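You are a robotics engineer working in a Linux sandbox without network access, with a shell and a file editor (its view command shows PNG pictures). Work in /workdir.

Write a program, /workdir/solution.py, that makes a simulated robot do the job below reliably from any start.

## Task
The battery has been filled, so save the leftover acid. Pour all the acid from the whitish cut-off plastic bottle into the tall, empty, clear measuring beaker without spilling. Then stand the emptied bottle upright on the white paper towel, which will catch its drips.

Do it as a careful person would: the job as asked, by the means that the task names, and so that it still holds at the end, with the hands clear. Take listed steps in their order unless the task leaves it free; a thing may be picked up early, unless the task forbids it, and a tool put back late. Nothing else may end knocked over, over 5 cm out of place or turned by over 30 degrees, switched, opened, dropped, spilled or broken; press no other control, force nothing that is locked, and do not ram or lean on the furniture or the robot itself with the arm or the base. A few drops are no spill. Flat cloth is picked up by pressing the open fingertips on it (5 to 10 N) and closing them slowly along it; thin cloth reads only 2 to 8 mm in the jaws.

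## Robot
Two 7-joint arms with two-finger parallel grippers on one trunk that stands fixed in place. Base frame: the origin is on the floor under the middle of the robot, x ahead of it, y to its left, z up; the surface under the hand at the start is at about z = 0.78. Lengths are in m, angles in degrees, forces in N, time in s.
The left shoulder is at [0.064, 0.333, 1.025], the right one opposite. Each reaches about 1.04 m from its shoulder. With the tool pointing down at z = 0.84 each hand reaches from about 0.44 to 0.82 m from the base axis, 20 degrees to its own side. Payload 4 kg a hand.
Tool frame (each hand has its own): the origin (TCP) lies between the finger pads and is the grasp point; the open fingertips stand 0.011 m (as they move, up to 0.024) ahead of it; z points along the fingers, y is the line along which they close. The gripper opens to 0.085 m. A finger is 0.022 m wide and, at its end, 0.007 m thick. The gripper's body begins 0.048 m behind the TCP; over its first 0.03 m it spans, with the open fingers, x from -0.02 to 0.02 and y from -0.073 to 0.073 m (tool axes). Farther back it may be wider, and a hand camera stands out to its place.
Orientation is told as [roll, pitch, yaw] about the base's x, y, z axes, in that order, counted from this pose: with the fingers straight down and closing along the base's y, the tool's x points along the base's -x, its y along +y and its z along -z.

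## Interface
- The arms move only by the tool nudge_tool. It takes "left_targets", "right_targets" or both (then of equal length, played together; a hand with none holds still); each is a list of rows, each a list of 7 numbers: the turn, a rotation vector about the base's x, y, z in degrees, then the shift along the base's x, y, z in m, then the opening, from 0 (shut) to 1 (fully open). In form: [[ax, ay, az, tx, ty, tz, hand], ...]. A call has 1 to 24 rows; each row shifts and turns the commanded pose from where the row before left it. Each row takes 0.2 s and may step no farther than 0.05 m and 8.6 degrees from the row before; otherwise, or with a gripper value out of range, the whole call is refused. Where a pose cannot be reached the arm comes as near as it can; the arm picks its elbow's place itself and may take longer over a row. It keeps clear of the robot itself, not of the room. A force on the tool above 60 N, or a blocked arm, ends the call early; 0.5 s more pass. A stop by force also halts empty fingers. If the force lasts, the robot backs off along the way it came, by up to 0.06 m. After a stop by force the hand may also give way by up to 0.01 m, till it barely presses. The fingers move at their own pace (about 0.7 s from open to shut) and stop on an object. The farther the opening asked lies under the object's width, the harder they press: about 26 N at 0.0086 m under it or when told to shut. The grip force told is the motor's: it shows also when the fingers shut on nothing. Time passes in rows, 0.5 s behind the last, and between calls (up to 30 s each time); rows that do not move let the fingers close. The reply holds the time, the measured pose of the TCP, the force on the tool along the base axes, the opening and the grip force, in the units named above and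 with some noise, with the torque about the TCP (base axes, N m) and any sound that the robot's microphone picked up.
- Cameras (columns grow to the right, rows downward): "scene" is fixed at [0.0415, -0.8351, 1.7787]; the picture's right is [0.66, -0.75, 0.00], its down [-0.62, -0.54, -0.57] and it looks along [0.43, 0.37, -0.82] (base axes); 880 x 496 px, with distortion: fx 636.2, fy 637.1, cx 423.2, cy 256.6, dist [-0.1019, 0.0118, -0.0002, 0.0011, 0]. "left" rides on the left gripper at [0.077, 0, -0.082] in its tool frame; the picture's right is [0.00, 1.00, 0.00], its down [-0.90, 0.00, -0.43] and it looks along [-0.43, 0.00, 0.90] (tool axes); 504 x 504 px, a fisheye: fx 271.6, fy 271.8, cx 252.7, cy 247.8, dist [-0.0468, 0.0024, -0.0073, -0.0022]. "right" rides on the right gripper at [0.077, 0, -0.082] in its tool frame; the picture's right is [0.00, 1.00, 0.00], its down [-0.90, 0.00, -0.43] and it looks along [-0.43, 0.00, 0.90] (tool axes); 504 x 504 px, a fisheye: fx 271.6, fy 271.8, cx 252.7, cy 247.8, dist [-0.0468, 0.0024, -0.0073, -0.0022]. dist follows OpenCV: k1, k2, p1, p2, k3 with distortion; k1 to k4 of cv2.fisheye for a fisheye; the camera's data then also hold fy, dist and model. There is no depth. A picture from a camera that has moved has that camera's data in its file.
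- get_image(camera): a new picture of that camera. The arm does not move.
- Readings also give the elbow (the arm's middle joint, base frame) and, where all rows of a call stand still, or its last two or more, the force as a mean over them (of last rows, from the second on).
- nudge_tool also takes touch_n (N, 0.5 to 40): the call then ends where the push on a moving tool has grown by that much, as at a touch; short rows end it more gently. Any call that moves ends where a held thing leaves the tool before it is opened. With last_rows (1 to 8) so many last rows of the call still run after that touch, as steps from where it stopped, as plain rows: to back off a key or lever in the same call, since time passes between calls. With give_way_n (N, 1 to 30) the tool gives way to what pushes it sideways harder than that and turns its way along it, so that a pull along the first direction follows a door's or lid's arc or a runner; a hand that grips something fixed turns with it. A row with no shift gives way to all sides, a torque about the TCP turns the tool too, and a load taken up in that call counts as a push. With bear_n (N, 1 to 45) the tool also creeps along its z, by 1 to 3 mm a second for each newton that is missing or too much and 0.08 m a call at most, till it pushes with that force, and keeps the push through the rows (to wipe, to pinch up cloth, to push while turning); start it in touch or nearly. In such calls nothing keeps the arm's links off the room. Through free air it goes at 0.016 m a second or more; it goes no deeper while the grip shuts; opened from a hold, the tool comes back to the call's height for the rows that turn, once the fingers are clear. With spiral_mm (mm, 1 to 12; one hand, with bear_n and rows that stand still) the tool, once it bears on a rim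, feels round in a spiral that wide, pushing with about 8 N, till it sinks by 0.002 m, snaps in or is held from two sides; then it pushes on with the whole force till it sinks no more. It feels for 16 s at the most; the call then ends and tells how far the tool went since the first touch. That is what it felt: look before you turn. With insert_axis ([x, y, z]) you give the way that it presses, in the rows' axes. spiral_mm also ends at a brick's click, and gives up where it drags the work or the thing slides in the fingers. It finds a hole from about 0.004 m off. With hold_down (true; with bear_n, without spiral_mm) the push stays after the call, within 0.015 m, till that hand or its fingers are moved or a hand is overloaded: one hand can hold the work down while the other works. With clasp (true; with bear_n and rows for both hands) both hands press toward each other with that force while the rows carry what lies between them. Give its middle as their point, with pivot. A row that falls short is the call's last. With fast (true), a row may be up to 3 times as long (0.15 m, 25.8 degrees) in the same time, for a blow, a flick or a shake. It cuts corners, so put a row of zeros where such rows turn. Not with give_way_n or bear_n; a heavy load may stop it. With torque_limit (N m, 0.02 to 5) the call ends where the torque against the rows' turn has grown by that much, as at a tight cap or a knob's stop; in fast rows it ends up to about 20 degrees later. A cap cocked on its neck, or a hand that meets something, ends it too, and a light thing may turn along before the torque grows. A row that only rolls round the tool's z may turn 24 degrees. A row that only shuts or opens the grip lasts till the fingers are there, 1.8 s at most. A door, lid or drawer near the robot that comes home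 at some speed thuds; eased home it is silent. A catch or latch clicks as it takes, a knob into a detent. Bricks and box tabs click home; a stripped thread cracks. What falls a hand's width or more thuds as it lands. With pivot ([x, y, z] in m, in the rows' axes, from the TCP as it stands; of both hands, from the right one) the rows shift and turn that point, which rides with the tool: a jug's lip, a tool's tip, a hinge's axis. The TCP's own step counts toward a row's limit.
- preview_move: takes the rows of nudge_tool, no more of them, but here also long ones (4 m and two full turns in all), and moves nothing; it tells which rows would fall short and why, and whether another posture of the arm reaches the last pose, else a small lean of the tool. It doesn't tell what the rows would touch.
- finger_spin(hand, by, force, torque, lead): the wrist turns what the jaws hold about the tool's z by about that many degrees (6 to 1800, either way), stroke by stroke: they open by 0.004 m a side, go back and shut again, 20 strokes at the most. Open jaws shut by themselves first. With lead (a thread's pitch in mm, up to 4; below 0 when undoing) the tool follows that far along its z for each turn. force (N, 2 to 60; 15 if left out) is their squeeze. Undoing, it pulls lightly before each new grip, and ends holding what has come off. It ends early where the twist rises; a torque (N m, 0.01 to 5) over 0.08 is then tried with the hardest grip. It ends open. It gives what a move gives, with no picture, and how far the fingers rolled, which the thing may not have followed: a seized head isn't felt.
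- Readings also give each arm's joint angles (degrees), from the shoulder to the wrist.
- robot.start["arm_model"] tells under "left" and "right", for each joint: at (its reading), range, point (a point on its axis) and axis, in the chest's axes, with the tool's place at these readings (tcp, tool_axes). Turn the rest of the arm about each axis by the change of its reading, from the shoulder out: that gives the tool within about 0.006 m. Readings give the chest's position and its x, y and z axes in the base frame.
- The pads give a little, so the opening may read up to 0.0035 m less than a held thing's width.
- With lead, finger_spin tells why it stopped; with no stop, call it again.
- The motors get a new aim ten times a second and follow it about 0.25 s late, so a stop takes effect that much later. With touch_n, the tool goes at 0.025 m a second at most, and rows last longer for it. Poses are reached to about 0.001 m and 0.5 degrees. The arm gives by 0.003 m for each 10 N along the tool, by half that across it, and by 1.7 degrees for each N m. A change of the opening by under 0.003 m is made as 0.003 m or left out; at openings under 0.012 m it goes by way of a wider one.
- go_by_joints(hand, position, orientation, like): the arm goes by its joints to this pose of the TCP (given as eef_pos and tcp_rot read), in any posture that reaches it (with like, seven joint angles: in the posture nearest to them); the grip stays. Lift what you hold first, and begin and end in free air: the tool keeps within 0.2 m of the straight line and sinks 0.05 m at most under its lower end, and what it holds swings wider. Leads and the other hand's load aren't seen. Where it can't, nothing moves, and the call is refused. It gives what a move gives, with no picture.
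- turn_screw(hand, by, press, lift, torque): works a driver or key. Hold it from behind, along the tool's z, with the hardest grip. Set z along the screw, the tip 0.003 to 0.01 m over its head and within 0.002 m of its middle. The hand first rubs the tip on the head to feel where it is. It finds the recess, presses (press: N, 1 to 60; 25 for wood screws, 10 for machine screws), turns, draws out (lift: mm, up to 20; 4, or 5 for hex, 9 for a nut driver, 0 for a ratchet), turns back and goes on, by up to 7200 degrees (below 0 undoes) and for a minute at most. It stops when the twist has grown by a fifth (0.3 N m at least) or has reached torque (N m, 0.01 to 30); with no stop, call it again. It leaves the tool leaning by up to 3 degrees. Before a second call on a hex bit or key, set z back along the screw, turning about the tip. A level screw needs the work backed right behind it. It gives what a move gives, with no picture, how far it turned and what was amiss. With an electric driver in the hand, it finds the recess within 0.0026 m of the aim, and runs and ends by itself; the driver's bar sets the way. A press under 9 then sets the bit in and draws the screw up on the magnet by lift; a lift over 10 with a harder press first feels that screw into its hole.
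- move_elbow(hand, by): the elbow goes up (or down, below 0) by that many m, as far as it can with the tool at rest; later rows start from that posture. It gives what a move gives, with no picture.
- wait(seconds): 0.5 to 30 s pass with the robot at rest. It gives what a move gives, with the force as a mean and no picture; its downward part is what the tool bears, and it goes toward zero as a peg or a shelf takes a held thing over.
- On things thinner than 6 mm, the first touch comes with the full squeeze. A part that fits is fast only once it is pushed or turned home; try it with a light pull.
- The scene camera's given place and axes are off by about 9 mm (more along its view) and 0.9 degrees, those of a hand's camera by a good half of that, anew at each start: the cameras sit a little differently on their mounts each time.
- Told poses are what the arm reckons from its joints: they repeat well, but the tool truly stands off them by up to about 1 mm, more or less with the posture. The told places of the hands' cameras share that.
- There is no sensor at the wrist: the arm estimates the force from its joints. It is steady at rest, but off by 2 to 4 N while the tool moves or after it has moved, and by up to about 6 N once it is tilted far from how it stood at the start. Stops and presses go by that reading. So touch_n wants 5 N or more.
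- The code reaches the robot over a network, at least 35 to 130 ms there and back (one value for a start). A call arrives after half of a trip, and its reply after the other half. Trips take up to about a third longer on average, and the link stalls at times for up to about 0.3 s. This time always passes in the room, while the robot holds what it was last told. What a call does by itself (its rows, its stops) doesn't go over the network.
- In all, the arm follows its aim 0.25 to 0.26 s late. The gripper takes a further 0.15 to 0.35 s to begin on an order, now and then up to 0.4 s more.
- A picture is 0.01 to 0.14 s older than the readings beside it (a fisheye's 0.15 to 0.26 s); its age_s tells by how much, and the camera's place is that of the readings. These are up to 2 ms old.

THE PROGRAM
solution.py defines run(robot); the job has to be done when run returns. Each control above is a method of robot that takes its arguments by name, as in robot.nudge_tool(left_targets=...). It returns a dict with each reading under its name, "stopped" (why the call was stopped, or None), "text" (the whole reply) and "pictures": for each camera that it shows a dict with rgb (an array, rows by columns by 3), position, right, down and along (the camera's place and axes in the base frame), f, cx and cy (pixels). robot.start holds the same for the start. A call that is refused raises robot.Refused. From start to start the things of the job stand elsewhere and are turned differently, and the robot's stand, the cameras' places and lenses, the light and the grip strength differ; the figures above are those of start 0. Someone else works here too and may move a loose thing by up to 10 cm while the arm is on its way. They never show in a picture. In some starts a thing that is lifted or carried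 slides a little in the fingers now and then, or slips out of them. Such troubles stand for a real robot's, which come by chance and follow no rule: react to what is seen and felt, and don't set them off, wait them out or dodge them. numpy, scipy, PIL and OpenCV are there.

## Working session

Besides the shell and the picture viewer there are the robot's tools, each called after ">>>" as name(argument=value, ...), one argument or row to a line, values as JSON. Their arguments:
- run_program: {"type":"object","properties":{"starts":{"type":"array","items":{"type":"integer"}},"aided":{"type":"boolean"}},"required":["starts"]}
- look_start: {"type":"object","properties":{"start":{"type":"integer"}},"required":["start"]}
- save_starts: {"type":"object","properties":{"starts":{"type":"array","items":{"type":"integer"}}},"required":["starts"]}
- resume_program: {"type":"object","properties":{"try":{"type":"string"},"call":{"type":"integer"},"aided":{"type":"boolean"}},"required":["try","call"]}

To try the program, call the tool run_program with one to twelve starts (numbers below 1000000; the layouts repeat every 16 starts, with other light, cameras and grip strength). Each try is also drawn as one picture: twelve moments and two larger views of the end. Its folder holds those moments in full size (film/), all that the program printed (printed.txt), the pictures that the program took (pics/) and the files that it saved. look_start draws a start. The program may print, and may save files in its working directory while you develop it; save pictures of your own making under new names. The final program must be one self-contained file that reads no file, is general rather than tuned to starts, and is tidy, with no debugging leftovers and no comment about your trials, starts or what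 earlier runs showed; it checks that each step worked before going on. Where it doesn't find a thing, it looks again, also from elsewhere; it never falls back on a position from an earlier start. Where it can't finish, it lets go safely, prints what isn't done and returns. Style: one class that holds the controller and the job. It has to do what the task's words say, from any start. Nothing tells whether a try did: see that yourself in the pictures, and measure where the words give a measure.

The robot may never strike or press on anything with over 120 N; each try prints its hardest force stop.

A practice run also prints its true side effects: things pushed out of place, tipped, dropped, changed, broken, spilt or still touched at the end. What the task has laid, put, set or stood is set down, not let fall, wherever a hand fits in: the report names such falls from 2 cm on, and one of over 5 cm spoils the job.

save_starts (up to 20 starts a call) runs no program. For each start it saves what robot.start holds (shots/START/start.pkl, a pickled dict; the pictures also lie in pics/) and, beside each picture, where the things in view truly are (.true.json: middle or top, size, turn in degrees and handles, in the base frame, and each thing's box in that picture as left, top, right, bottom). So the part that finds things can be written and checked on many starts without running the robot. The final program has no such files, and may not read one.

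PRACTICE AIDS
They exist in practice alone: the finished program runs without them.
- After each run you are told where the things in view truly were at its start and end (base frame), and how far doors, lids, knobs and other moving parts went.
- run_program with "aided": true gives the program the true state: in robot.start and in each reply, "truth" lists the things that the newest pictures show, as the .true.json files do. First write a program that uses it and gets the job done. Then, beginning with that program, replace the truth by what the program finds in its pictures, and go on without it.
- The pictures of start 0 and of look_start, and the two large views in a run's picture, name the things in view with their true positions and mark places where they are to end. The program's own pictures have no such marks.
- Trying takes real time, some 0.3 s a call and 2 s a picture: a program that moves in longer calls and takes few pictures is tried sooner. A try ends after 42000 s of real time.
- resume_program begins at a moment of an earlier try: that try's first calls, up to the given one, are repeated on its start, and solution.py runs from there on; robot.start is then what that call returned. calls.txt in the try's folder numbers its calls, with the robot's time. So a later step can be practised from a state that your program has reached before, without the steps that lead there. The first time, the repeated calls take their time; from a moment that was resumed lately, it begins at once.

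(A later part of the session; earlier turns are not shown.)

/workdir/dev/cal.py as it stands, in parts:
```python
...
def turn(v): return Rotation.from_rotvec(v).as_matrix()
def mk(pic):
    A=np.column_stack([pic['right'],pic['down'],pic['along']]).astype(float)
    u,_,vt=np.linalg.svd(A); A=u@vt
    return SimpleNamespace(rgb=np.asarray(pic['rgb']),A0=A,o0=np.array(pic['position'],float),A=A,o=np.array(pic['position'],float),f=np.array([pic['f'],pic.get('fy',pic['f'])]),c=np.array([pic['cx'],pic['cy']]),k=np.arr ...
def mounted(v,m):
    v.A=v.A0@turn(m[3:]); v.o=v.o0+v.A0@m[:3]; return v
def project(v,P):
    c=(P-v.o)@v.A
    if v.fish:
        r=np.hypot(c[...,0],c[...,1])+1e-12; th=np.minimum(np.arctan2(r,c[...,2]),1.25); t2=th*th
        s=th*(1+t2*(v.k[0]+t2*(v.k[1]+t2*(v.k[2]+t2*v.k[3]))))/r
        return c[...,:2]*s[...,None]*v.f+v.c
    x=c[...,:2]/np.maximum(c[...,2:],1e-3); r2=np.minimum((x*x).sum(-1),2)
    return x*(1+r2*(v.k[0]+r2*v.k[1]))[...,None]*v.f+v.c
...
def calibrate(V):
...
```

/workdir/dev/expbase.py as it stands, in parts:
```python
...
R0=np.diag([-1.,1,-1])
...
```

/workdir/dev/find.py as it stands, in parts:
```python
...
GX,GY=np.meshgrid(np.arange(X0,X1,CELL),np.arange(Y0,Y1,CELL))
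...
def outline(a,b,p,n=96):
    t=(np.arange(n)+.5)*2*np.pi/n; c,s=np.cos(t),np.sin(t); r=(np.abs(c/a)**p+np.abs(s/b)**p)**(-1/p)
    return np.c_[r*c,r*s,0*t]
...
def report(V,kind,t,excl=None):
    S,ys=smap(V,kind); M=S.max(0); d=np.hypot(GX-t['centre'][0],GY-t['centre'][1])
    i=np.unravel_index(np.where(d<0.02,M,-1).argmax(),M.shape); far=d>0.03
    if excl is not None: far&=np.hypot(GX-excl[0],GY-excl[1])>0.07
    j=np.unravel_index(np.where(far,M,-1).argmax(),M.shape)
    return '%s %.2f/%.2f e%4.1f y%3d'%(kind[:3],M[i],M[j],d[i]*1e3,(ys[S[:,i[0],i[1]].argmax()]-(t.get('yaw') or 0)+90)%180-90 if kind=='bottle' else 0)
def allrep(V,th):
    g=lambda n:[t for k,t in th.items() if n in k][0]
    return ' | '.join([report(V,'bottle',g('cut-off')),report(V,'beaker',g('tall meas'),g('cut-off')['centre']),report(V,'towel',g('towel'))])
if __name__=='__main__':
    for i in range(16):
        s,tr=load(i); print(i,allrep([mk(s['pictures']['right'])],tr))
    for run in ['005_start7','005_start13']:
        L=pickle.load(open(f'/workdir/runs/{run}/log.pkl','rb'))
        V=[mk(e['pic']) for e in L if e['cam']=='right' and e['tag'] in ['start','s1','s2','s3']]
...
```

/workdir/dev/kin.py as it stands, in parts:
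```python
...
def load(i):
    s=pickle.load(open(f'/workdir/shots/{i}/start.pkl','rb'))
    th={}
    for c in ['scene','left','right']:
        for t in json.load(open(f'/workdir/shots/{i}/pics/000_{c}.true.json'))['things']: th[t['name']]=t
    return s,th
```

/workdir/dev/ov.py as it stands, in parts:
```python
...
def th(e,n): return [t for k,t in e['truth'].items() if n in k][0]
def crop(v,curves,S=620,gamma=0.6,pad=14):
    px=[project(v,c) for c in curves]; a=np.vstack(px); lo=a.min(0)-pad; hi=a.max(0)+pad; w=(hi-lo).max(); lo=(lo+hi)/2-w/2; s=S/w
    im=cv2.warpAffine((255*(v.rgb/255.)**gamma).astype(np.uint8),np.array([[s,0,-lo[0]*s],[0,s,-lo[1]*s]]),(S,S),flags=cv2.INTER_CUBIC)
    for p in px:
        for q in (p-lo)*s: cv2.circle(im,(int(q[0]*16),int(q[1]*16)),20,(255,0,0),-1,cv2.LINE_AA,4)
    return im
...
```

```bash
cd /workdir/dev; cat > find2.py <<'EOF'
from ov import *
from kin import load
from find import outline
def grid(c=None,reach=None,cell=0.0015):
    if c is None: return np.meshgrid(np.arange(0.08,0.76,cell),np.arange(-0.98,0.16,cell)),cell
    a=np.arange(-reach,reach,cell); return np.meshgrid(c[0]+a,c[1]+a),cell
def gray(v): return np.sqrt(v.rgb.astype(np.float32).mean(2)+4)
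def field(g,order,ok,sig=1.0,mx=5,fl=3):
    g=cv2.GaussianBlur(g,(0,0),0.7); s=cv2.Sobel(g,-1,1,0)+1j*cv2.Sobel(g,-1,0,1); e=np.abs(s)
    floor=fl*np.percentile(e[ok],25)+0.05 if ok.any() else 1
    top=np.hypot(cv2.dilate(e,np.ones((mx,mx))),floor)
    F=(s/np.maximum(e,1e-6))**order*(e/top)**2*ok
    return cv2.GaussianBlur(np.dstack([F.real,F.imag]).astype(np.float32),(0,0),sig)
def pf(v,z,G,order,**kw):
    (GX,GY),cell=G; px=project(v,np.dstack([GX,GY,GX*0+z])).astype(np.float32)
    g=cv2.remap(gray(v),px,None,cv2.INTER_LINEAR,borderMode=cv2.BORDER_REPLICATE)
    return field(g,order,(np.linalg.norm(px-v.c,axis=2)<262)&(px.min(2)>2)&(px.max(2)<501),**kw)
def corr(F,pts,order,cell):
    n=int(np.abs(pts).max()/cell)+2; t=np.roll(pts,-1,0)-np.roll(pts,1,0); a=order*np.arctan2(t[:,0],-t[:,1])
    K=np.zeros((2*n+1,2*n+1,2),np.float32); ij=np.round(pts[:,:2]/cell).astype(int)+n
    np.add.at(K,(ij[:,1],ij[:,0]),np.c_[np.cos(a),np.sin(a)]/len(pts))
    return sum(cv2.filter2D(F[...,i],-1,K[...,i],borderType=cv2.BORDER_CONSTANT) for i in (0,1))
MOD={'beaker':([(0.12,outline(.0435,.0435,2,200),2,.6),(0.003,outline(.040,.040,2,200),2,.4)],[0]),
     'bottle':([(0.124,outline(.049,.036,3,200),1,1)],np.arange(0,180,6)),
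     'towel':([(0.002,outline(.062,.065,30,300),1,1)],np.arange(0,180,4))}
def smap(V,kind,G,T=0.78,**kw):
    parts,ys=MOD[kind]; Fs=[sum(pf(v,T+z,G,o,**kw) for v in V)/len(V) for z,p,o,w in parts]
    return np.array([sum(w*corr(F,p@turn([0,0,np.radians(y)]).T,o,G[1]) for F,(z,p,o,w) in zip(Fs,parts)) for y in ys]),ys
def report(V,kind,t,excl=None,**kw):
    G=grid(); GX,GY=G[0]; S,ys=smap(V,kind,G,**kw); M=S.max(0); d=np.hypot(GX-t['centre'][0],GY-t['centre'][1])
    i=np.unravel_index(np.where(d<0.02,M,-1).argmax(),M.shape); far=d>0.03
    if excl is not None: far&=np.hypot(GX-excl[0],GY-excl[1])>0.07
    j=np.unravel_index(np.where(far,M,-1).argmax(),M.shape)
    return '%s %.2f/%.2f e%4.1f y%3d'%(kind[:3],M[i],M[j],d[i]*1e3,(ys[S[:,i[0],i[1]].argmax()]-(t.get('yaw') or 0)+90)%180-90 if kind=='bottle' else 0)
def allrep(V,th,**kw):
    g=lambda n:[t for k,t in th.items() if n in k][0]
    return ' | '.join([report(V,'bottle',g('cut-off'),**kw),report(V,'beaker',g('tall meas'),g('cut-off')['centre'],**kw),report(V,'towel',g('towel'),**kw)])
if __name__=='__main__':
    for i in range(0,16,2):
        s,tr=load(i+(i<10)); print(i,allrep([mk(s['pictures']['right'])],tr))
    for run in ['005_start7','005_start13']:
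        L=pickle.load(open(f'/workdir/runs/{run}/log.pkl','rb'))
        V=[mk(e['pic']) for e in L if e['cam']=='right' and e['tag'] in ['start','s1','s2','s3']]
        m=calibrate(V)[0]; t=time.time(); print(run,allrep(V,L[5]['truth']),time.time()-t)
        for e in L:
            if e['cam']=='right' and e['tag'] in ['s1','s2','top0','top1','side0','side1','aim','hover','end0','end1']:
                print('  %6s'%e['tag'],allrep([mounted(mk(e['pic']),m)],e['truth']))
EOF
python3 find2.py
```

```text
0 bot 0.16/0.31 e18.5 y  2 | bea 0.29/0.14 e 6.5 y  0 | tow 0.51/0.32 e 9.6 y  0
2 bot 0.21/0.37 e10.6 y  4 | bea 0.29/0.16 e 7.5 y  0 | tow 0.66/0.35 e14.5 y  0
4 bot 0.23/0.34 e 4.6 y -8 | bea 0.32/0.18 e 3.6 y  0 | tow 0.43/0.37 e11.9 y  0
6 bot 0.22/0.35 e10.8 y-86 | bea 0.26/0.17 e12.0 y  0 | tow 0.43/0.35 e14.6 y  0
8 bot 0.19/0.35 e18.3 y 82 | bea 0.26/0.21 e10.5 y  0 | tow 0.53/0.37 e 8.5 y  0
10 bot 0.27/0.36 e12.3 y 66 | bea 0.34/0.17 e 3.8 y  0 | tow 0.46/0.35 e 9.5 y  0
12 bot 0.24/0.36 e 9.5 y -7 | bea 0.29/0.20 e 6.1 y  0 | tow 0.46/0.41 e19.7 y  0
14 bot 0.23/0.38 e19.9 y -5 | bea 0.34/0.17 e 8.8 y  0 | tow 0.64/0.35 e11.0 y  0
005_start7 bot 0.16/0.15 e14.0 y-62 | bea 0.23/0.09 e 1.6 y  0 | tow 0.39/0.28 e 2.0 y  0 3.9643747806549072
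      s1 bot 0.26/0.28 e 1.1 y  4 | bea 0.27/0.15 e 2.5 y  0 | tow 0.52/0.32 e 0.5 y  0
      s2 bot 0.24/0.37 e12.8 y-62 | bea 0.16/0.16 e 1.6 y  0 | tow 0.51/0.32 e 2.0 y  0
    top0 bot 0.40/0.29 e 0.7 y  4 | bea 0.24/0.16 e 2.5 y  0 | tow 0.54/0.26 e 1.0 y  0
    top1 bot 0.37/0.24 e 0.7 y  4 | bea 0.16/0.10 e 2.0 y  0 | tow 0.53/0.24 e 1.0 y  0
   side0 bot 0.48/0.29 e 2.5 y  1 | bea 0.24/0.14 e 2.0 y  0 | tow 0.40/0.30 e 0.5 y  0
   side1 bot 0.30/0.34 e 8.5 y  1 | bea 0.08/0.14 e 2.5 y  0 | tow 0.15/0.30 e 1.0 y  0
     aim bot 0.16/0.24 e18.2 y-48 | bea 0.15/0.10 e 3.8 y  0 | tow 0.07/0.25 e19.5 y  0
   hover bot 0.19/0.34 e 9.5 y-52 | bea 0.13/0.13 e 6.5 y  0 | tow 0.22/0.29 e 1.8 y  0
    end0 bot 0.28/0.27 e 3.9 y-17 | bea 0.09/0.15 e 2.0 y  0 | tow 0.52/0.33 e 1.8 y  0
    end1 bot 0.24/0.26 e 3.2 y 13 | bea 0.02/0.12 e 3.6 y  0 | tow 0.47/0.31 e 1.8 y  0
005_start13 bot 0.26/0.22 e 2.5 y  2 | bea 0.29/0.08 e 1.4 y  0 | tow 0.39/0.26 e 1.8 y  0 3.912384033203125
      s1 bot 0.37/0.31 e 5.9 y-10 | bea 0.37/0.15 e 1.4 y  0 | tow 0.52/0.37 e 1.8 y  0
      s2 bot 0.24/0.35 e 4.1 y  2 | bea 0.22/0.16 e 1.1 y  0 | tow 0.49/0.32 e 1.6 y  0
   side0 bot 0.48/0.31 e 3.2 y  2 | bea 0.29/0.17 e 1.4 y  0 | tow 0.29/0.35 e 3.0 y  0
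   side1 bot 0.35/0.27 e 3.6 y -4 | bea 0.24/0.14 e 1.4 y  0 | tow 0.11/0.34 e 8.1 y  0
     aim bot 0.10/0.26 e13.5 y 36 | bea 0.14/0.16 e 2.5 y  0 | tow 0.14/0.26 e15.6 y  0
   hover bot 0.17/0.34 e 2.5 y  4 | bea 0.05/0.14 e 1.4 y  0 | tow 0.20/0.32 e 3.2 y  0
    end0 bot 0.30/0.29 e 4.0 y  7 | bea 0.19/0.15 e 1.1 y  0 | tow 0.46/0.36 e 3.2 y  0
    end1 bot 0.28/0.32 e 2.7 y  7 | bea 0.11/0.14 e 1.1 y  0 | tow 0.47/0.37 e 1.6 y  0
```

```bash
cd /workdir/dev; cat > fit.py <<'EOF'
from ov import *
from kin import load
from find import outline
UP=np.array([0,0,1.])
def gray(v): return np.sqrt(v.rgb.astype(np.float32).mean(2)+4)
SH=0.35
def field(g,ok,sig=1.0):
    g=cv2.GaussianBlur(g,(0,0),0.7); gx,gy=cv2.Sobel(g,-1,1,0),cv2.Sobel(g,-1,0,1)
    J=cv2.GaussianBlur(np.dstack([gx*gx+gy*gy,gy*gy-gx*gx,-2*gx*gy]),(0,0),sig); e=J[...,0]
    floor=2*np.percentile(e[ok],25)+0.006
    return J[...,1:]*(ok/((1-SH)*e+SH*cv2.dilate(e,np.ones((5,5)))+floor))[...,None].astype(np.float32)
def prep(v):
    Y,X=np.mgrid[:504,:504]; v.ok=np.hypot(X-v.c[0],Y-v.c[1])<262; v.F=field(gray(v),v.ok); return v
SHAPE={'bottle':((.0487,.0357,3),.124,(.0475,.035,3),0.003),'beaker':((.0435,.0435,2),.12,(.0405,.0405,2),0.003),'towel':((.062,.065,30),.002,None,None)}
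def wire(kind,eye):
    top,h,low,z=SHAPE[kind]; rim=outline(*top,64)+h*UP; tan=lambda c:np.roll(c,-1,0)-np.roll(c,1,0)
    P,T=[rim],[tan(rim)]
    if low:
        foot=outline(*low,64)+z*UP; t=tan(foot); front=(np.cross(t,rim-foot)*(eye-foot)).sum(1)>0
        keep=(front|(kind=='beaker'))&(np.arange(64)%2==0); P.append(foot[keep]); T.append(t[keep])
        for i in np.flatnonzero(front!=np.roll(front,1)):
            a,b=(foot[i]+foot[i-1])/2,(rim[i]+rim[i-1])/2; n=int(14*np.linalg.norm(np.cross(UP,(eye-b)/np.linalg.norm(eye-b))))
            P.append(a+(b-a)*((np.arange(n)+.5)/max(n,1))[:,None]); T.append(np.tile(b-a,(n,1)))
    P,T=np.vstack(P),np.vstack(T); return P,T/np.linalg.norm(T,axis=1)[:,None]
def agree(v,kind,p,R,dp,dR):
    P,T=wire(kind,R.T@(v.o-p)); Q=np.stack([P,P+0.002*T])-0.06*UP
    W=np.einsum('nij,kmj->knmi',R@dR,Q)+(p+(dp+0.06*UP)@R.T)[None,:,None]
    a,b=project(v,W); d=b-a; ang=2*np.arctan2(d[...,1],d[...,0])
    F=cv2.remap(v.F,a.astype(np.float32),None,cv2.INTER_LINEAR)
    return (F[...,0]*np.cos(ang)+F[...,1]*np.sin(ang)).mean(1)
def fit(V,kind,p,R,span,n=7):
    span=np.array(span,float)
    for k in range(4):
        D=np.stack(np.meshgrid(*[np.linspace(-s,s,n if s else 1) for s in span]),-1).reshape(-1,6); dR=turn(np.radians(D[:,3:]))
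        S=sum(agree(v,kind,p,R,D[:,:3],dR) for v in V)/len(V); i=S.argmax()
        R2=R@dR[i]; p=p+R@(D[i,:3]+0.06*UP)-R2@(0.06*UP); R=R2; span*=2.6/(n-1); n=7
    return p,R,S[i]
def yawof(R): return np.degrees(np.arctan2(R[1,0],R[0,0]))
def rz(y): return turn([0,0,np.radians(y)])
NAME={'bottle':'cut-off','beaker':'tall meas','towel':'towel'}
if __name__=='__main__':
  for SH in (0,0.35,0.8):
    print('SH',SH)
    for run in ['005_start7','005_start13']:
        L=pickle.load(open(f'/workdir/runs/{run}/log.pkl','rb'))
        V=[mk(e['pic']) for e in L if e['cam']=='right' and e['tag'] in ['start','s1','s2','s3']]
        m=calibrate(V)[0]
        for e in L:
            if e['cam']=='right' and e['tag'] in ['s1','s2','top0','top1','side0','side1','side2','aim','hover','back','end0','end1']:
                v=prep(mounted(mk(e['pic']),m)); out=[]
                for kind in NAME:
                    t=th(e,NAME[kind]); p0=np.r_[t['centre'][:2],0.78]; y=t.get('yaw') or 0
                    p,R,s=fit([v],kind,p0+[.004,-.003,0],rz(y+4),[.012,.012,0,0,0,0 if kind=='beaker' else 12],13)
                    out.append('%s %.2f %5.1f %5.1f y%5.1f'%(kind[:3],s,*(p-p0)[:2]*1e3,(yawof(R)-y+180)%360-180))
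                print('  %6s'%e['tag'],' | '.join(out))
EOF
python3 fit.py
```

```text
SH 0
      s1 bot 0.95   0.9   1.7 y  1.5 | bea 0.70   1.2   1.6 y  4.0 | tow 0.96   1.9  -0.3 y -0.5
      s2 bot 0.76   0.9   1.5 y  1.3 | bea 0.33   1.7   0.1 y  4.0 | tow 0.91   3.3   0.3 y -0.2
    top0 bot 0.97  -2.0   0.5 y  0.5 | bea 0.61  -1.0   1.2 y  4.0 | tow 0.96   0.2  -1.6 y -0.2
    top1 bot 0.95  -1.8   0.8 y  0.9 | bea 0.50  -1.1   1.9 y  4.0 | tow 0.96  -0.9   0.7 y -0.9
   side0 bot 0.98   0.0   1.5 y  0.1 | bea 0.60   0.5   3.1 y  4.0 | tow 0.71   0.0  -2.4 y  1.2
   side1 bot 0.92   0.1   1.1 y -0.1 | bea 0.29   0.8   2.1 y  4.0 | tow 0.23  -0.4   2.3 y  0.2
   side2 bot 0.71  -0.1   1.1 y  2.5 | bea 0.29   0.4   4.6 y  4.0 | tow 0.13  -6.3  -9.9 y  2.5
     aim bot 0.39   3.8   8.5 y  0.4 | bea 0.44   2.2   3.5 y  4.0 | tow 0.12  -3.7 -14.3 y-11.7
   hover bot 0.37   3.2   0.5 y  5.3 | bea 0.41  -0.5  10.7 y  4.0 | tow 0.45  -0.9   0.9 y  0.2
    back bot 0.61  -0.5  -0.5 y -0.1 | bea 0.49  -1.7  13.6 y  4.0 | tow 0.90  -1.9   2.1 y  0.7
    end0 bot 0.78  -1.1   1.2 y  1.6 | bea 0.27   1.4   7.6 y  4.0 | tow 0.88  -0.6   1.6 y -0.7
    end1 bot 0.81  -2.0   0.9 y  2.0 | bea 0.04  -1.4   5.7 y  4.0 | tow 0.88  -0.8   1.0 y -0.5
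      s1 bot 0.95  -2.2   3.1 y -0.2 | bea 0.84  -0.5   2.0 y  4.0 | tow 0.95  -2.1   0.8 y  0.0
      s2 bot 0.74  -0.9  -1.0 y  1.2 | bea 0.56   2.9  -0.3 y  4.0 | tow 0.94  -1.3   0.5 y -0.4
   side0 bot 0.98  -2.1   1.4 y  1.8 | bea 0.71  -1.6   0.7 y  4.0 | tow 0.42  -4.3  -1.6 y  0.0
   side1 bot 0.93  -1.6   0.7 y  0.3 | bea 0.55  -1.6   0.2 y  4.0 | tow 0.21  -4.3   2.3 y  0.8
   side2 bot 0.91  -1.1   0.7 y  2.6 | bea 0.50  -4.7  -0.6 y  4.0 | tow 0.07  -3.7   3.7 y  0.9
     aim bot 0.56 -11.5  -8.5 y 12.8 | bea 0.49  -0.6   1.5 y  4.0 | tow 0.25   9.6   3.0 y -1.5
   hover bot 0.44  14.8 -10.0 y 12.2 | bea 0.29  -1.3  -2.3 y  4.0 | tow 0.45  -7.9  -2.6 y  7.4
    back bot 0.84  -2.0  -0.8 y  0.4 | bea 0.42  -0.6   4.1 y  4.0 | tow 0.90  -2.1   1.4 y -0.1
    end0 bot 0.62   1.3   3.0 y -9.1 | bea 0.51   2.1   0.7 y  4.0 | tow 0.88  -2.5   0.2 y  0.0
    end1 bot 0.72  -2.1   0.1 y -1.6 | bea 0.21  -0.3   2.3 y  4.0 | tow 0.88  -4.5  -1.4 y -0.7
SH 0.35
      s1 bot 0.85   1.0   1.9 y  3.1 | bea 0.58   1.5   1.7 y  4.0 | tow 0.90   1.2  -0.2 y -0.4
      s2 bot 0.70   0.8   1.9 y  0.8 | bea 0.28   2.0   1.0 y  4.0 | tow 0.84   2.6   0.5 y -0.2
    top0 bot 0.83  -2.0   0.6 y  0.4 | bea 0.52  -0.9   1.5 y  4.0 | tow 0.91  -0.9  -0.2 y -0.4
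    top1 bot 0.75  -1.8   0.8 y  0.0 | bea 0.40  -0.7   1.8 y  4.0 | tow 0.90  -0.8   0.1 y -0.2
   side0 bot 0.89  -0.1   1.5 y -0.5 | bea 0.49   0.2   2.9 y  4.0 | tow 0.64   0.2  -0.3 y -0.2
   side1 bot 0.79   0.1   1.1 y -0.1 | bea 0.26   0.8   3.5 y  4.0 | tow 0.20   0.5   0.5 y -1.6
   side2 bot 0.58   0.3   0.9 y  1.2 | bea 0.24   0.6   4.1 y  4.0 | tow 0.10  -8.2 -11.5 y -2.2
     aim bot 0.29   4.7   5.4 y -2.2 | bea 0.36   2.2   2.9 y  4.0 | tow 0.09  -2.6 -13.8 y-11.9
   hover bot 0.28   3.3   0.4 y  5.3 | bea 0.32   0.4   6.1 y  4.0 | tow 0.36  -0.9   1.2 y  0.6
    back bot 0.50  -0.5   0.7 y  1.1 | bea 0.38  -0.9   9.5 y  4.0 | tow 0.80  -1.1   1.4 y -0.2
    end0 bot 0.66  -1.2   0.7 y  1.7 | bea 0.21   0.9   3.0 y  4.0 | tow 0.83  -0.8   1.6 y -0.4
    end1 bot 0.71  -1.7   1.4 y -1.5 | bea 0.03  -5.3   3.6 y  4.0 | tow 0.82  -0.8   1.1 y -0.2
      s1 bot 0.83  -1.0   1.7 y  2.4 | bea 0.74  -1.3   1.6 y  4.0 | tow 0.90  -2.3   0.6 y -0.2
      s2 bot 0.66  -1.3   0.8 y -3.0 | bea 0.41  -0.9  -0.5 y  4.0 | tow 0.87  -1.0  -0.6 y -0.2
   side0 bot 0.88  -2.0   0.7 y  0.0 | bea 0.59  -1.3   0.8 y  4.0 | tow 0.40  -3.1  -0.3 y  0.5
   side1 bot 0.80  -1.4   1.2 y  1.6 | bea 0.47  -1.4   0.5 y  4.0 | tow 0.16  -3.3   2.4 y  1.0
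   side2 bot 0.77  -1.1   1.3 y  2.6 | bea 0.35  -1.6   0.1 y  4.0 | tow 0.06   2.2   0.0 y -1.0
     aim bot 0.42 -10.8  -8.7 y 11.6 | bea 0.40  -0.2   2.0 y  4.0 | tow 0.21  10.2   1.8 y -0.7
   hover bot 0.30  16.9 -12.4 y 14.5 | bea 0.21  -1.5  -1.5 y  4.0 | tow 0.32  -8.1  -2.1 y  7.2
    back bot 0.67  -2.5   0.1 y -2.1 | bea 0.33  -0.9   0.9 y  4.0 | tow 0.83  -2.6   1.1 y -0.5
    end0 bot 0.47  -3.7   0.3 y  6.3 | bea 0.40  -0.1   0.9 y  4.0 | tow 0.80  -2.3   0.4 y -0.7
    end1 bot 0.63  -2.8   1.4 y -1.5 | bea 0.18  -1.6  -0.1 y  4.0 | tow 0.78  -1.8  -0.4 y -0.5
SH 0.8
      s1 bot 0.77   0.9   1.9 y  3.0 | bea 0.51   1.5   1.7 y  4.0 | tow 0.84   1.2  -0.2 y -0.4
      s2 bot 0.64   0.7   2.3 y  1.1 | bea 0.24   2.0   1.0 y  4.0 | tow 0.78   2.6   0.5 y -0.2
    top0 bot 0.74  -2.0   0.6 y  0.0 | bea 0.46  -1.0   1.5 y  4.0 | tow 0.86  -0.9  -0.2 y -0.4
    top1 bot 0.65  -1.8   0.8 y -0.1 | bea 0.35  -0.5   1.9 y  4.0 | tow 0.85  -0.8   0.0 y -0.2
   side0 bot 0.82  -0.1   1.7 y -0.3 | bea 0.42   0.1   2.9 y  4.0 | tow 0.61   0.3  -0.2 y -0.1
   side1 bot 0.71   0.1   1.0 y -0.3 | bea 0.23   0.9   3.5 y  4.0 | tow 0.19  -0.3   0.7 y -0.7
   side2 bot 0.52   0.1   1.0 y  0.2 | bea 0.21   0.5   4.0 y  4.0 | tow 0.09  -8.4 -11.7 y -2.1
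     aim bot 0.25   4.7   5.3 y -1.8 | bea 0.31   2.2   2.4 y  4.0 | tow 0.08  -2.3 -13.7 y-12.1
   hover bot 0.24   2.8   0.6 y  1.8 | bea 0.28   0.4   5.5 y  4.0 | tow 0.32  -0.6   2.2 y -0.4
    back bot 0.43  -0.1   0.8 y  1.9 | bea 0.32  -0.3   9.4 y  4.0 | tow 0.73  -1.1   1.4 y -0.2
    end0 bot 0.61  -1.2   0.7 y  1.4 | bea 0.18   0.3   2.6 y  4.0 | tow 0.79  -0.8   1.6 y -0.4
    end1 bot 0.63  -1.9   1.3 y -1.4 | bea 0.03  -7.4   1.9 y  4.0 | tow 0.77  -0.8   1.1 y -0.2
      s1 bot 0.75  -0.8   1.5 y  3.1 | bea 0.66  -1.3   1.6 y  4.0 | tow 0.85  -2.3   0.6 y -0.2
      s2 bot 0.60  -1.4   1.1 y -2.9 | bea 0.35  -0.8  -0.8 y  4.0 | tow 0.81  -1.0  -0.6 y -0.2
   side0 bot 0.80  -2.0   0.8 y -0.2 | bea 0.52  -1.1   0.8 y  4.0 | tow 0.38  -3.0  -0.3 y  0.4
   side1 bot 0.72  -1.3   1.4 y  1.6 | bea 0.41  -1.4   0.4 y  4.0 | tow 0.15  -3.1   2.2 y  1.2
   side2 bot 0.67  -1.1   1.3 y  2.7 | bea 0.30  -1.6   0.1 y  4.0 | tow 0.05   2.6   0.0 y -1.0
     aim bot 0.36 -10.6  -8.7 y 11.1 | bea 0.35   0.1   1.9 y  4.0 | tow 0.19  10.4   1.6 y -0.4
   hover bot 0.26  16.9 -12.5 y 14.7 | bea 0.17  -2.6  -1.9 y  4.0 | tow 0.30  -2.6   1.1 y  0.4
    back bot 0.59  -2.5   0.3 y -2.3 | bea 0.29  -0.9   0.9 y  4.0 | tow 0.78  -2.6   1.1 y -0.5
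    end0 bot 0.42  -4.0  -0.0 y  5.8 | bea 0.34  -0.7   0.1 y  4.0 | tow 0.74  -2.3   0.2 y -0.9
    end1 bot 0.58  -2.8   1.4 y -1.6 | bea 0.16  -1.8  -0.0 y  4.0 | tow 0.73  -1.5  -0.4 y -0.9
```

```bash
cd /workdir/dev; cat > fit2.py <<'EOF'
import fit as FF
from fit import *
DP=np.diag([-1.,1,-1])
def tool(e): s=e['state']; return np.array(s['right_eef_pos']),Rotation.from_euler('xyz',s['right_tcp_rot'],degrees=True).as_matrix()@DP
ims=[]
for run in ['005_start7','005_start13']:
    L=pickle.load(open(f'/workdir/runs/{run}/log.pkl','rb'))
    V=[mk(e['pic']) for e in L if e['cam']=='right' and e['tag'] in ['start','s1','s2','s3']]
    m,_,_,_,M=calibrate(V); Z=[]
    for a,b,da,db in M:
        A=da@a.A.T;B=db@b.A.T; n=np.cross(A,B); t=(np.cross(b.o-a.o,B)*n).sum(1)/(n*n).sum(1); ok=(np.abs(epi(a,b,da,db))<0.5)&(np.linalg.norm(n,axis=1)>0.15)
        Z+=list((a.o+A*t[:,None])[ok,2])
    Z=np.array(Z); print(np.histogram(Z,np.arange(0.764,0.80,0.002))[0],np.median(Z[np.abs(Z-.78)<.01]))
    for e in L:
        if e['cam']!='right': continue
        t=th(e,'cut-off'); p,R=tool(e)
        if e['tag'] in('grasped','topgrasp'): held=(R.T@(np.r_[t['centre'][:2],0.78]-p),R.T@rz(t['yaw']%180-180))
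        if e['tag'] in ['topgrasp','turned','grasped','lifted','aim','pour36','pour66','pour108','drained','aim2','hover']:
            v=prep(mounted(mk(e['pic']),m)); p0,R0=p+R@held[0],R@held[1]; t0=time.time()
            p1,R1,s=fit([v],'bottle',p0+R0@[.005,0,-.007],R0@turn([0,.1,0]),[.018,0,.018,0,15,0],25); t1=time.time()-t0
            p2,R2,s2=fit([v],'bottle',p1,R1,[.002,.002,.002,2,2,3],3)
            f=lambda p1,R1:'%s rot %s lip %s c %s'%(np.round(R0.T@(p1-p0)*1e3,1),np.round(np.degrees(Rotation.from_matrix(R0.T@R1).as_rotvec()),1),np.round(R0.T@(p1-p0+(R1-R0)@[.049,0,.125])*1e3,1),np.round((p1+R1@[0,0,.0625]-t['centre'])*1e3,1))
            print('%8s %.2f'%(e['tag'],s),f(p1,R1),round(t1,2)) ; 
            if e['tag'] in('topgrasp','grasped','pour108'):
                P,T=wire('bottle',R1.T@(v.o-p1)); ims.append(crop(v,[P@R1.T+p1],S=600,gamma=1))
ims+=[ims[0]*0]
Image.fromarray(np.vstack([np.hstack(ims[:3]),np.hstack(ims[3:6])])).save('/workdir/pics/o1.png')
EOF
sed -i 's/span\*=2.6\/(n-1); n=7/span*=min(0.5,2.6\/(n-1)); n=min(n,7)/' fit.py; python3 fit2.py
```

```text
[  0   2   3   0   4   6  20  68 125  33   8   3   3   3   0   1   2   3] 0.7805085738470452
topgrasp 0.66 [-1.7  0.  -2. ] rot [ 0.  -0.4 -0. ] lip [-2.6  0.  -1.7] c [-2.2  0.2 -2.5] 0.63
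  turned 0.70 [-1.7  0.  -2.2] rot [ 0.  -0.4  0. ] lip [-2.4  0.  -1.9] c [-0.2  2.9 -1.7] 0.39
 grasped 0.55 [-0.4 -0.  -1.6] rot [ 0.   0.6 -0. ] lip [ 1.  -0.  -2.2] c [ 0.  -0.3 -2.1] 0.63
  lifted 0.54 [-0.2  0.  -1.6] rot [ 0.   0.6 -0. ] lip [ 1.1  0.  -2.1] c [ 0.2 -0.2 -1.9] 0.8
     aim 0.57 [-0.4  0.  -1.5] rot [-0.   0.6 -0. ] lip [ 0.9  0.  -2. ] c [ 0.1  0.4 -1. ] 0.63
  pour36 0.55 [-0.3 -0.  -1.3] rot [-0.   0.6 -0. ] lip [ 1.  -0.  -1.8] c [ 0.2  0.8 -1.4] 0.76
  pour66 0.51 [-0.3 -0.  -1.1] rot [0.  0.3 0. ] lip [ 0.4 -0.  -1.4] c [ 0.3  0.7 -1.1] 0.5
 pour108 0.44 [ 3.9 -0.  -2.7] rot [ 0.  -0.4 -0. ] lip [ 2.9 -0.  -2.3] c [ 1.2  3.1 -2.4] 0.54
 drained 0.44 [ 3.7 -0.  -2.6] rot [-0.  -0.3  0. ] lip [ 3.  -0.  -2.3] c [ 1.3  3.1 -2.5] 0.65
    aim2 0.54 [ 0.1  0.  -1.6] rot [ 0.   0.6 -0. ] lip [ 1.5  0.  -2.1] c [ 0.3  0.5 -1.5] 0.62
   hover 0.51 [ 6.4  0.  -1.9] rot [ 0.  -2.3 -0. ] lip [1.3 0.  0. ] c [ 2.5 -3.1 -2.5] 0.6
[ 0  1  0  4  3  8 47 91 40 10  6  5  6  3  0  2  0  1] 0.7788546909664043
 grasped 0.43 [ 4.2 -0.  -2.7] rot [ 0.  -0.8 -0. ] lip [ 2.4 -0.  -2. ] c [-0.5 -3.3 -3.2] 0.73
  lifted 0.44 [ 5.   0.  -3.3] rot [-0.  -0.9 -0. ] lip [ 3.   0.  -2.5] c [-0.7 -2.9 -3.2] 0.53
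     aim 0.43 [ 5.3 -0.  -3.2] rot [ 0.  -1.1  0. ] lip [ 2.9 -0.  -2.3] c [-1.2 -1.5 -4.3] 0.79
  pour36 0.40 [ 5.7  0.  -3.2] rot [-0.  -1.2 -0. ] lip [ 3.2  0.  -2.2] c [-0.9 -0.9 -5.1] 0.57
  pour66 0.40 [ 5.9  0.  -3.2] rot [-0.  -1.3  0. ] lip [ 3.1  0.  -2.1] c [ 1.3  1.  -4.7] 0.56
 pour108 0.37 [ 2.3 -0.  -0.1] rot [-0. -1.  0.] lip [ 0.  -0.   0.8] c [ 0.6  0.2 -1. ] 0.79
 drained 0.39 [ 6.6 -0.  -3.6] rot [-0.  -1.7  0. ] lip [ 2.9 -0.  -2.3] c [ 2.4  4.5 -3.3] 0.66
    aim2 0.39 [ 5.   0.  -2.9] rot [ 0.  -0.9 -0. ] lip [ 3.   0.  -2.1] c [-0.4 -1.7 -4.4] 0.67
   hover 0.37 [11.7  0.   3.8] rot [ 0.  15.1 -0. ] lip [ 42.6   0.  -13.3] c [  9.  -25.5   1.6] 0.52
```

View /workdir/pics/o1.png

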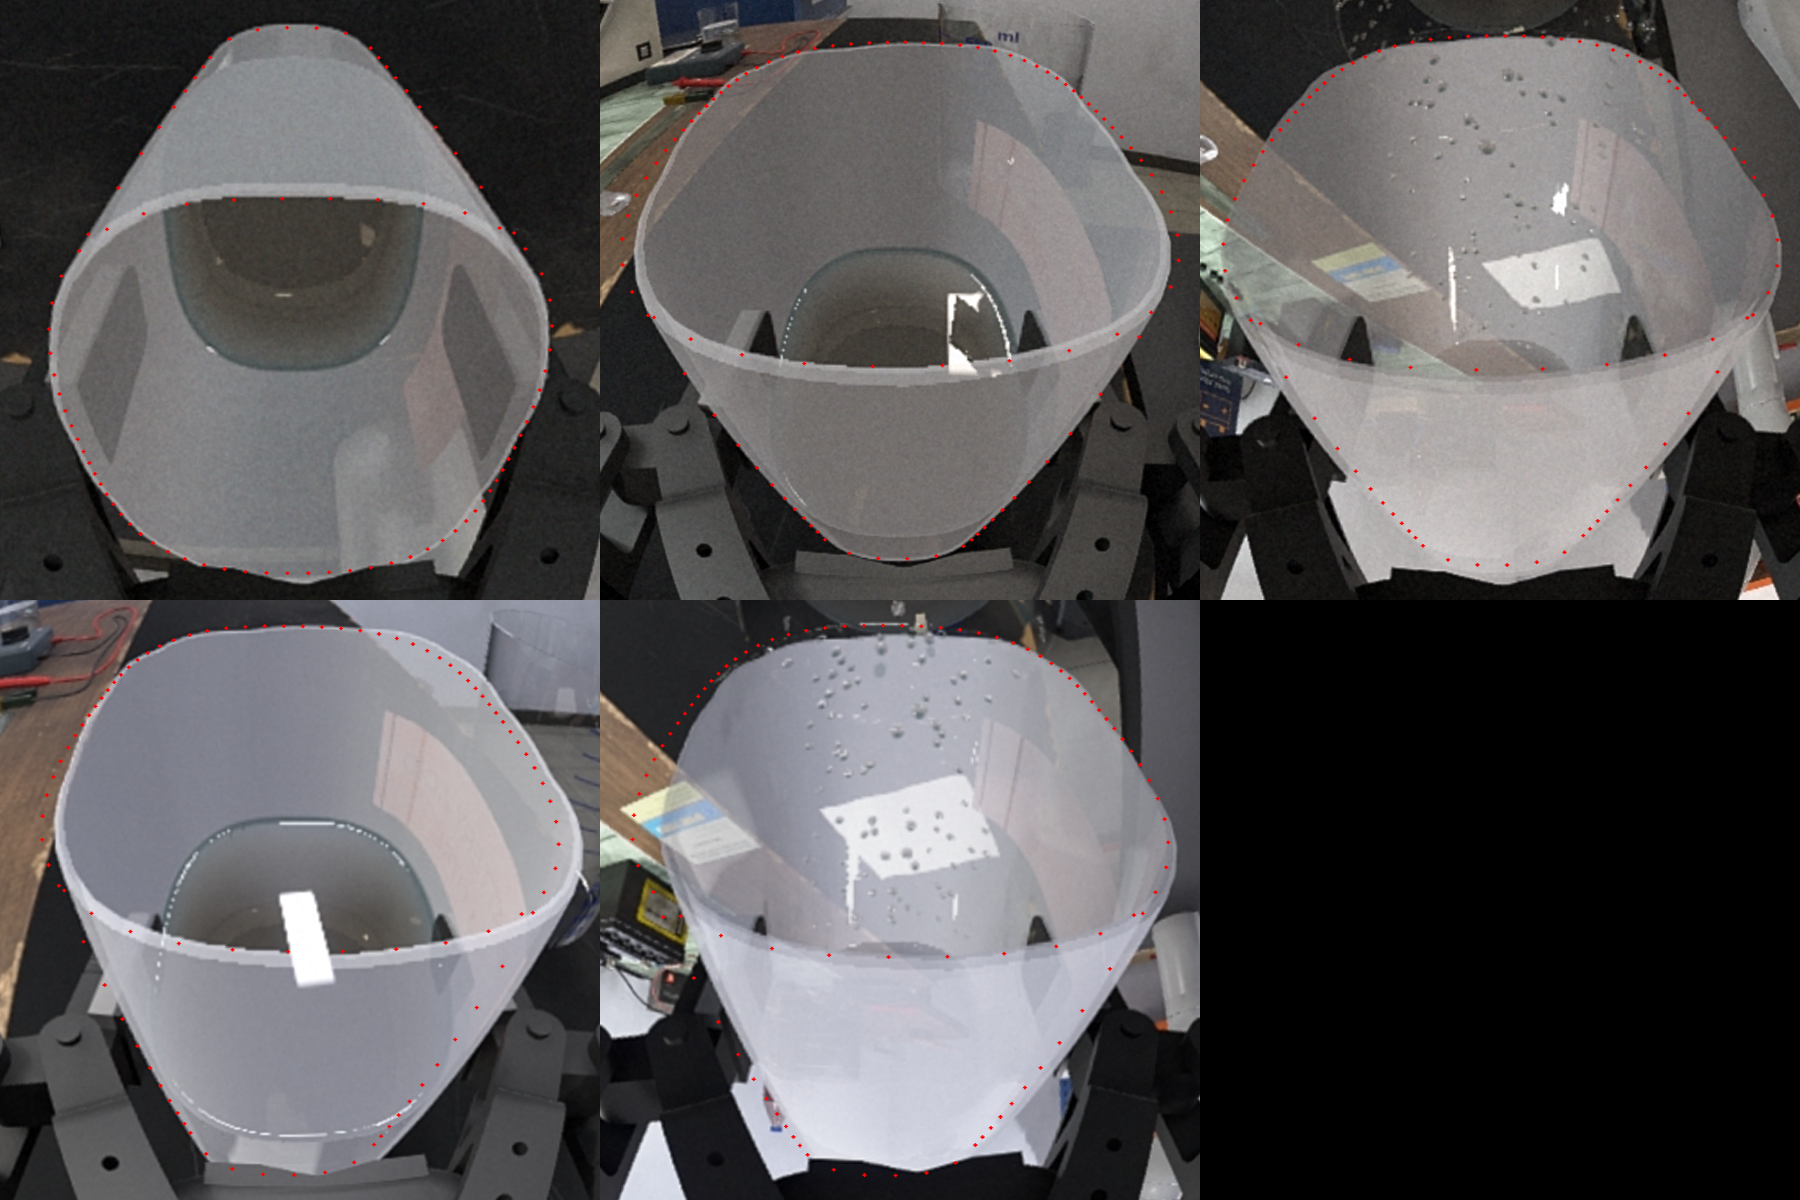

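```bash
cd /workdir/dev; cat > fit3.py <<'EOF'
import fit as FF
from fit import *
DP=np.diag([-1.,1,-1])
def tool(e): s=e['state']; return np.array(s['right_eef_pos']),Rotation.from_euler('xyz',s['right_tcp_rot'],degrees=True).as_matrix()@DP
rng=np.random.default_rng(0)
for run in ['005_start7','005_start13']:
    L=pickle.load(open(f'/workdir/runs/{run}/log.pkl','rb'))
    V=[mk(e['pic']) for e in L if e['cam']=='right' and e['tag'] in ['start','s1','s2','s3']]
    m=calibrate(V)[0]
    for sig,post in ((1,2),(2.5,0),(2.5,2),(4,0)):
      out=[]
      for e in L:
        if e['cam']!='right': continue
        t=th(e,'cut-off'); p,R=tool(e)
        if e['tag'] in('grasped','topgrasp'): held=(R.T@(np.r_[t['centre'][:2],0.78]-p),R.T@rz(t['yaw']%180-180))
        if e['tag'] in ['grasped','lifted','aim','pour36','pour46','pour66','pour86','pour108','drained','aim2','hover']:
            v=prep(mounted(mk(e['pic']),m)); v.F=field(gray(v),v.ok,sig)
            if post: v.F=cv2.GaussianBlur(v.F,(0,0),post)
            p0,R0=p+R@held[0],R@held[1]
            for k in range(2):
                p1,R1,s=fit([v],'bottle',p0+R0@(rng.uniform(-1,1,3)*[.006,0,.006]),R0@turn([0,rng.uniform(-.1,.1),0]),[.018,0,.018,0,15,0],19)
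                out.append(np.r_[s,(R0.T@(p1-p0+(R1-R0)@[.049,0,.125])*1e3)[[0,2]],np.degrees(Rotation.from_matrix(R0.T@R1).as_rotvec())[1]])
      out=np.array(out); print(run,sig,post,'med',np.round(np.median(out,0),2),'min',np.round(out.min(0),2),'max',np.round(out.max(0),2))
EOF
python3 fit3.py
```

```text
005_start7 1 2 med [ 0.42  1.26 -2.01  0.14] min [ 0.37  0.6  -3.   -1.9 ] max [ 0.44  3.25 -0.32  0.58]
005_start7 2.5 0 med [ 0.72  1.48 -2.35  0.08] min [ 0.57  0.84 -2.88 -1.73] max [ 0.75  2.17 -0.43  0.45]
005_start7 2.5 2 med [ 0.67  1.49 -2.34  0.03] min [ 0.52  0.89 -2.95 -1.7 ] max [ 0.7   2.16 -0.49  0.41]
005_start7 4 0 med [ 0.77  1.66 -2.47 -0.14] min [ 0.58  0.96 -2.98 -0.5 ] max [ 0.81  2.21 -1.49  0.28]
005_start13 1 2 med [ 0.32  2.86 -1.93 -1.16] min [  0.3   -1.67 -10.39  -1.96] max [ 0.38 31.47 -0.55 15.3 ]
005_start13 2.5 0 med [ 0.55  2.4  -1.15 -1.07] min [ 0.47 -1.49 -2.18 -1.85] max [ 0.61  3.47 -0.32  1.24]
005_start13 2.5 2 med [ 0.52  1.67 -1.06 -1.1 ] min [ 0.45 -0.99 -1.82 -1.88] max [0.57 3.12 0.03 0.77]
005_start13 4 0 med [ 0.67  1.64 -1.11 -0.91] min [ 0.51  0.38 -1.71 -1.41] max [ 0.73  2.15  0.41 -0.46]
```

```bash
cd /workdir; cat runs/005_start7/printed.txt | cut -c1-220 | grep -v MOVED | head -70; python3 - <<'EOF'
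import pickle,numpy as np
s=pickle.load(open('/workdir/shots/0/start.pkl','rb'))
print(s.keys()); print(s['arm_model']['right']['range'])
EOF
```

```text
  !! 2.5 None ['left hand out of reach, approached as far as the arm can: row 9 (row 9: joint 6 at its end (1 is at the shoulder); short by 0.01 m and 1.0 degrees)']
  SHORT 0.05274049677430051 5.964569741725666
s1 6.9 [0.3997, -0.3601, 1.1196] w 0.0853 0.0 q [  -1.    4.    4.   89.   -0.   87. -130.] elb 1.445
s1 6.9 [0.3997, -0.3601, 1.1196] w 0.0853 0.0 q [  -1.    4.    4.   89.   -0.   87. -130.] elb 1.445
s1 6.9 [0.3997, -0.3601, 1.1196] w 0.0853 0.0 q [  -1.    4.    4.   89.   -0.   87. -130.] elb 1.445
s2 10.0 [0.4197, -0.5802, 1.1004] w 0.0853 0.1 q [-30.  17.   7.  76.  -2.  87. -43.] elb 1.426
s3 12.7 [0.38, -0.4595, 1.0603] w 0.0853 0.1 q [  22.   11.   13.  106.   36.   80. -120.] elb 1.438
top0 16.8 [0.2953, -0.2705, 0.9804] w 0.0853 0.0 q [ 28.  -4.  12. 124.   2.  61. -20.] elb 1.4441
top1 18.5 [0.2945, -0.2713, 0.9299] w 0.0853 0.1 q [ 27.   0.  13. 131.  -0.  49. -18.] elb 1.446
topgrasp 25.3 [0.2962, -0.2711, 0.8769] w 0.0679 24.1 q [ 25.   8.  13. 136.  -3.  36. -14.] elb 1.4412
turned 31.4 [0.2961, -0.2715, 0.8819] w 0.0679 23.7 q [ 34.   7.  23. 136.  -5.  37. -92.] elb 1.442
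{'name': 'cut-off plastic bottle', 'centre': [0.296, -0.271, 0.847], 'size': [0.098, 0.072, 0.125], 'yaw': 95.0, 'tilt': 0, 'foot_top_z': [0.784, 0.91]}
top2 37.1 [0.2946, -0.2716, 0.9808] w 0.0853 0.1 q [  36.   -5.   21.  124.    2.   61. -102.] elb 1.4439
  plan side [(-85.0, 6)]
side0 39.7 [0.2901, -0.21, 0.9798] w 0.0853 0.1 q [  62.   20.    7.  111.   23.   82. -149.] elb 1.4208
side1 42.2 [0.2844, -0.1528, 0.8705] w 0.0853 0.1 q [  76.   62.   14.   92.   21.   96. -158.] elb 1.2239
side2 43.8 [0.2887, -0.1934, 0.8417] w 0.0853 0.1 q [  74.   63.   15.   98.   22.   88. -160.] elb 1.2121
grasped 50.3 [0.294, -0.258, 0.8426] w 0.0676 19.4 q [  75.   62.   20.  110.   23.   76. -159.] elb 1.2191
lifted 52.0 [0.2942, -0.2577, 0.8569] w 0.0676 19.0 q [  75.   60.   21.  110.   24.   77. -158.] elb 1.2321
{'name': 'cut-off plastic bottle', 'centre': [0.295, -0.27, 0.857], 'size': [0.098, 0.072, 0.125], 'yaw': 95.0, 'tilt': 0, 'foot_top_z': [0.794, 0.919]}
lifted 52.0 [0.2942, -0.2577, 0.8569] w 0.0676 19.0 q [  75.   60.   21.  110.   24.   77. -158.] elb 1.2321
  plan pour [(-114, 14), (-122, 13), (-106, 13), (-130, 12), (-98, 11), (-90, 9), (-82, 5), (-74, 0), (-66, -4)]
aim 56.6 [0.3162, -0.2834, 0.9191] w 0.0676 19.2 q [  55.   36.   28.  108.   13.   78. -147.] elb 1.365
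aim 56.6 [0.3162, -0.2834, 0.9191] w 0.0676 19.2 q [  55.   36.   28.  108.   13.   78. -147.] elb 1.365
pour36 60.2 [0.277, -0.3728, 0.956] w 0.0676 18.6 q [  51.   17.   33.  123.   21.   71. -143.] elb 1.426
pour46 62.9 [0.2771, -0.3705, 0.9534] w 0.0676 18.8 q [  48.    9.   33.  125.   19.   66. -139.] elb 1.4391
    {'name': 'cut-off plastic bottle', 'centre': [0.274, -0.378, 0.945], 'size': [0.098, 0.072, 0.125], 'yaw': 65.0, 'tilt': 46, 'foot_top_z': [0.866, 1.023]}
pour66 67.5 [0.2748, -0.3769, 0.9615] w 0.0676 19.9 q [  41.   -6.   39.  129.   14.   60. -124.] elb 1.4439
    {'name': 'cut-off plastic bottle', 'centre': [0.273, -0.381, 0.951], 'size': [0.098, 0.072, 0.125], 'yaw': 66.0, 'tilt': 66, 'foot_top_z': [0.88, 1.021]}
pour86 72.2 [0.2699, -0.3898, 0.9705] w 0.0676 18.5 q [ 38. -17.  56. 130.   4.  58. -99.] elb 1.4288
    {'name': 'cut-off plastic bottle', 'centre': [0.27, -0.391, 0.958], 'size': [0.098, 0.072, 0.125], 'yaw': 62.0, 'tilt': 86, 'foot_top_z': [0.905, 1.012]}
pour108 77.3 [0.2583, -0.4146, 0.9885] w 0.0676 17.9 q [ 46. -33.  80. 127.   0.  64. -83.] elb 1.3809
    {'name': 'cut-off plastic bottle', 'centre': [0.26, -0.411, 0.977], 'size': [0.098, 0.072, 0.125], 'yaw': -113.0, 'tilt': 107, 'foot_top_z': [0.911, 1.042]}
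drained 81.0 [0.2584, -0.4145, 0.9884] w 0.0676 17.3 q [ 46. -33.  80. 127.   0.  64. -83.] elb 1.3813
drained 81.0 [0.2584, -0.4145, 0.9884] w 0.0676 17.3 q [ 46. -33.  80. 127.   0.  64. -83.] elb 1.3813
aim2 87.8 [0.3156, -0.2839, 0.919] w 0.0676 17.1 q [  53.   35.   25.  108.   14.   78. -149.] elb 1.368
  plan place [(-50, 18), (-40, 16), (-60, 14), (-30, 10), (-70, 5), (-20, 2), (-80, -4), (-90, -15), (-100, -32)]
hover 92.0 [0.3233, -0.0709, 0.8625] w 0.0676 17.6 q [  91.   61.   14.   96.   39.   84. -155.] elb 1.225
hover 92.0 [0.3233, -0.0709, 0.8625] w 0.0676 17.6 q [  91.   61.   14.   96.   39.   84. -155.] elb 1.225
hover 92.0 [0.3233, -0.0709, 0.8625] w 0.0676 17.6 q [  91.   61.   14.   96.   39.   84. -155.] elb 1.225
    {'name': 'cut-off plastic bottle', 'centre': [0.331, -0.08, 0.863], 'size': [0.098, 0.072, 0.125], 'yaw': 130.0, 'tilt': 0, 'foot_top_z': [0.8, 0.926]}
  !! 95.5 stopped in row 13 (right hand): the force on the tool changed by as much as was asked; the commanded pose now lies on the row's line, as far along as the tool got ["stopped in row 13 (right hand): the force on 
[ 0.3222 -0.0711  0.8429] [1.0, 0.9, -0.4]
back 99.2 [0.2707, -0.0092, 0.8429] w 0.0853 0.1 q [  95.   67.   12.   82.   34.   94. -152.] elb 1.188
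end0 101.9 [0.2926, -0.0341, 0.9997] w 0.0853 0.1 q [  77.   22.    7.   96.   24.   79. -128.] elb 1.415
end1 104.2 [0.3297, -0.0795, 1.0304] w 0.0853 0.0 q [ 51.   9.  10.  99.  -2.  71. -90.] elb 1.4401
end2 107.1 [0.2414, -0.3814, 1.0397] w 0.0853 0.0 q [  34.  -18.   23.  122.   16.   79. -116.] elb 1.4261
dict_keys(['stopped', 'text', 'time_s', 'left_eef_pos', 'left_tcp_rot', 'left_contact_force', 'left_torque', 'left_grip_width', 'left_finger_force', 'left_joint angles', 'left_elbow', 'right_eef_pos', 'right_tcp_rot', 'right_contact_force', 'right_torque', 'right_grip_width', 'right_finger_force', 'right_joint angles', 'right_elbow', 'chest position', 'chest axes', 'pictures', 'arm_model'])
[[-175.0, 175.0], [-126.0, 126.0], [-175.0, 175.0], [2.0, 145.0], [-175.0, 175.0], [-117.0, 117.0], [-175.0, 175.0]]
```

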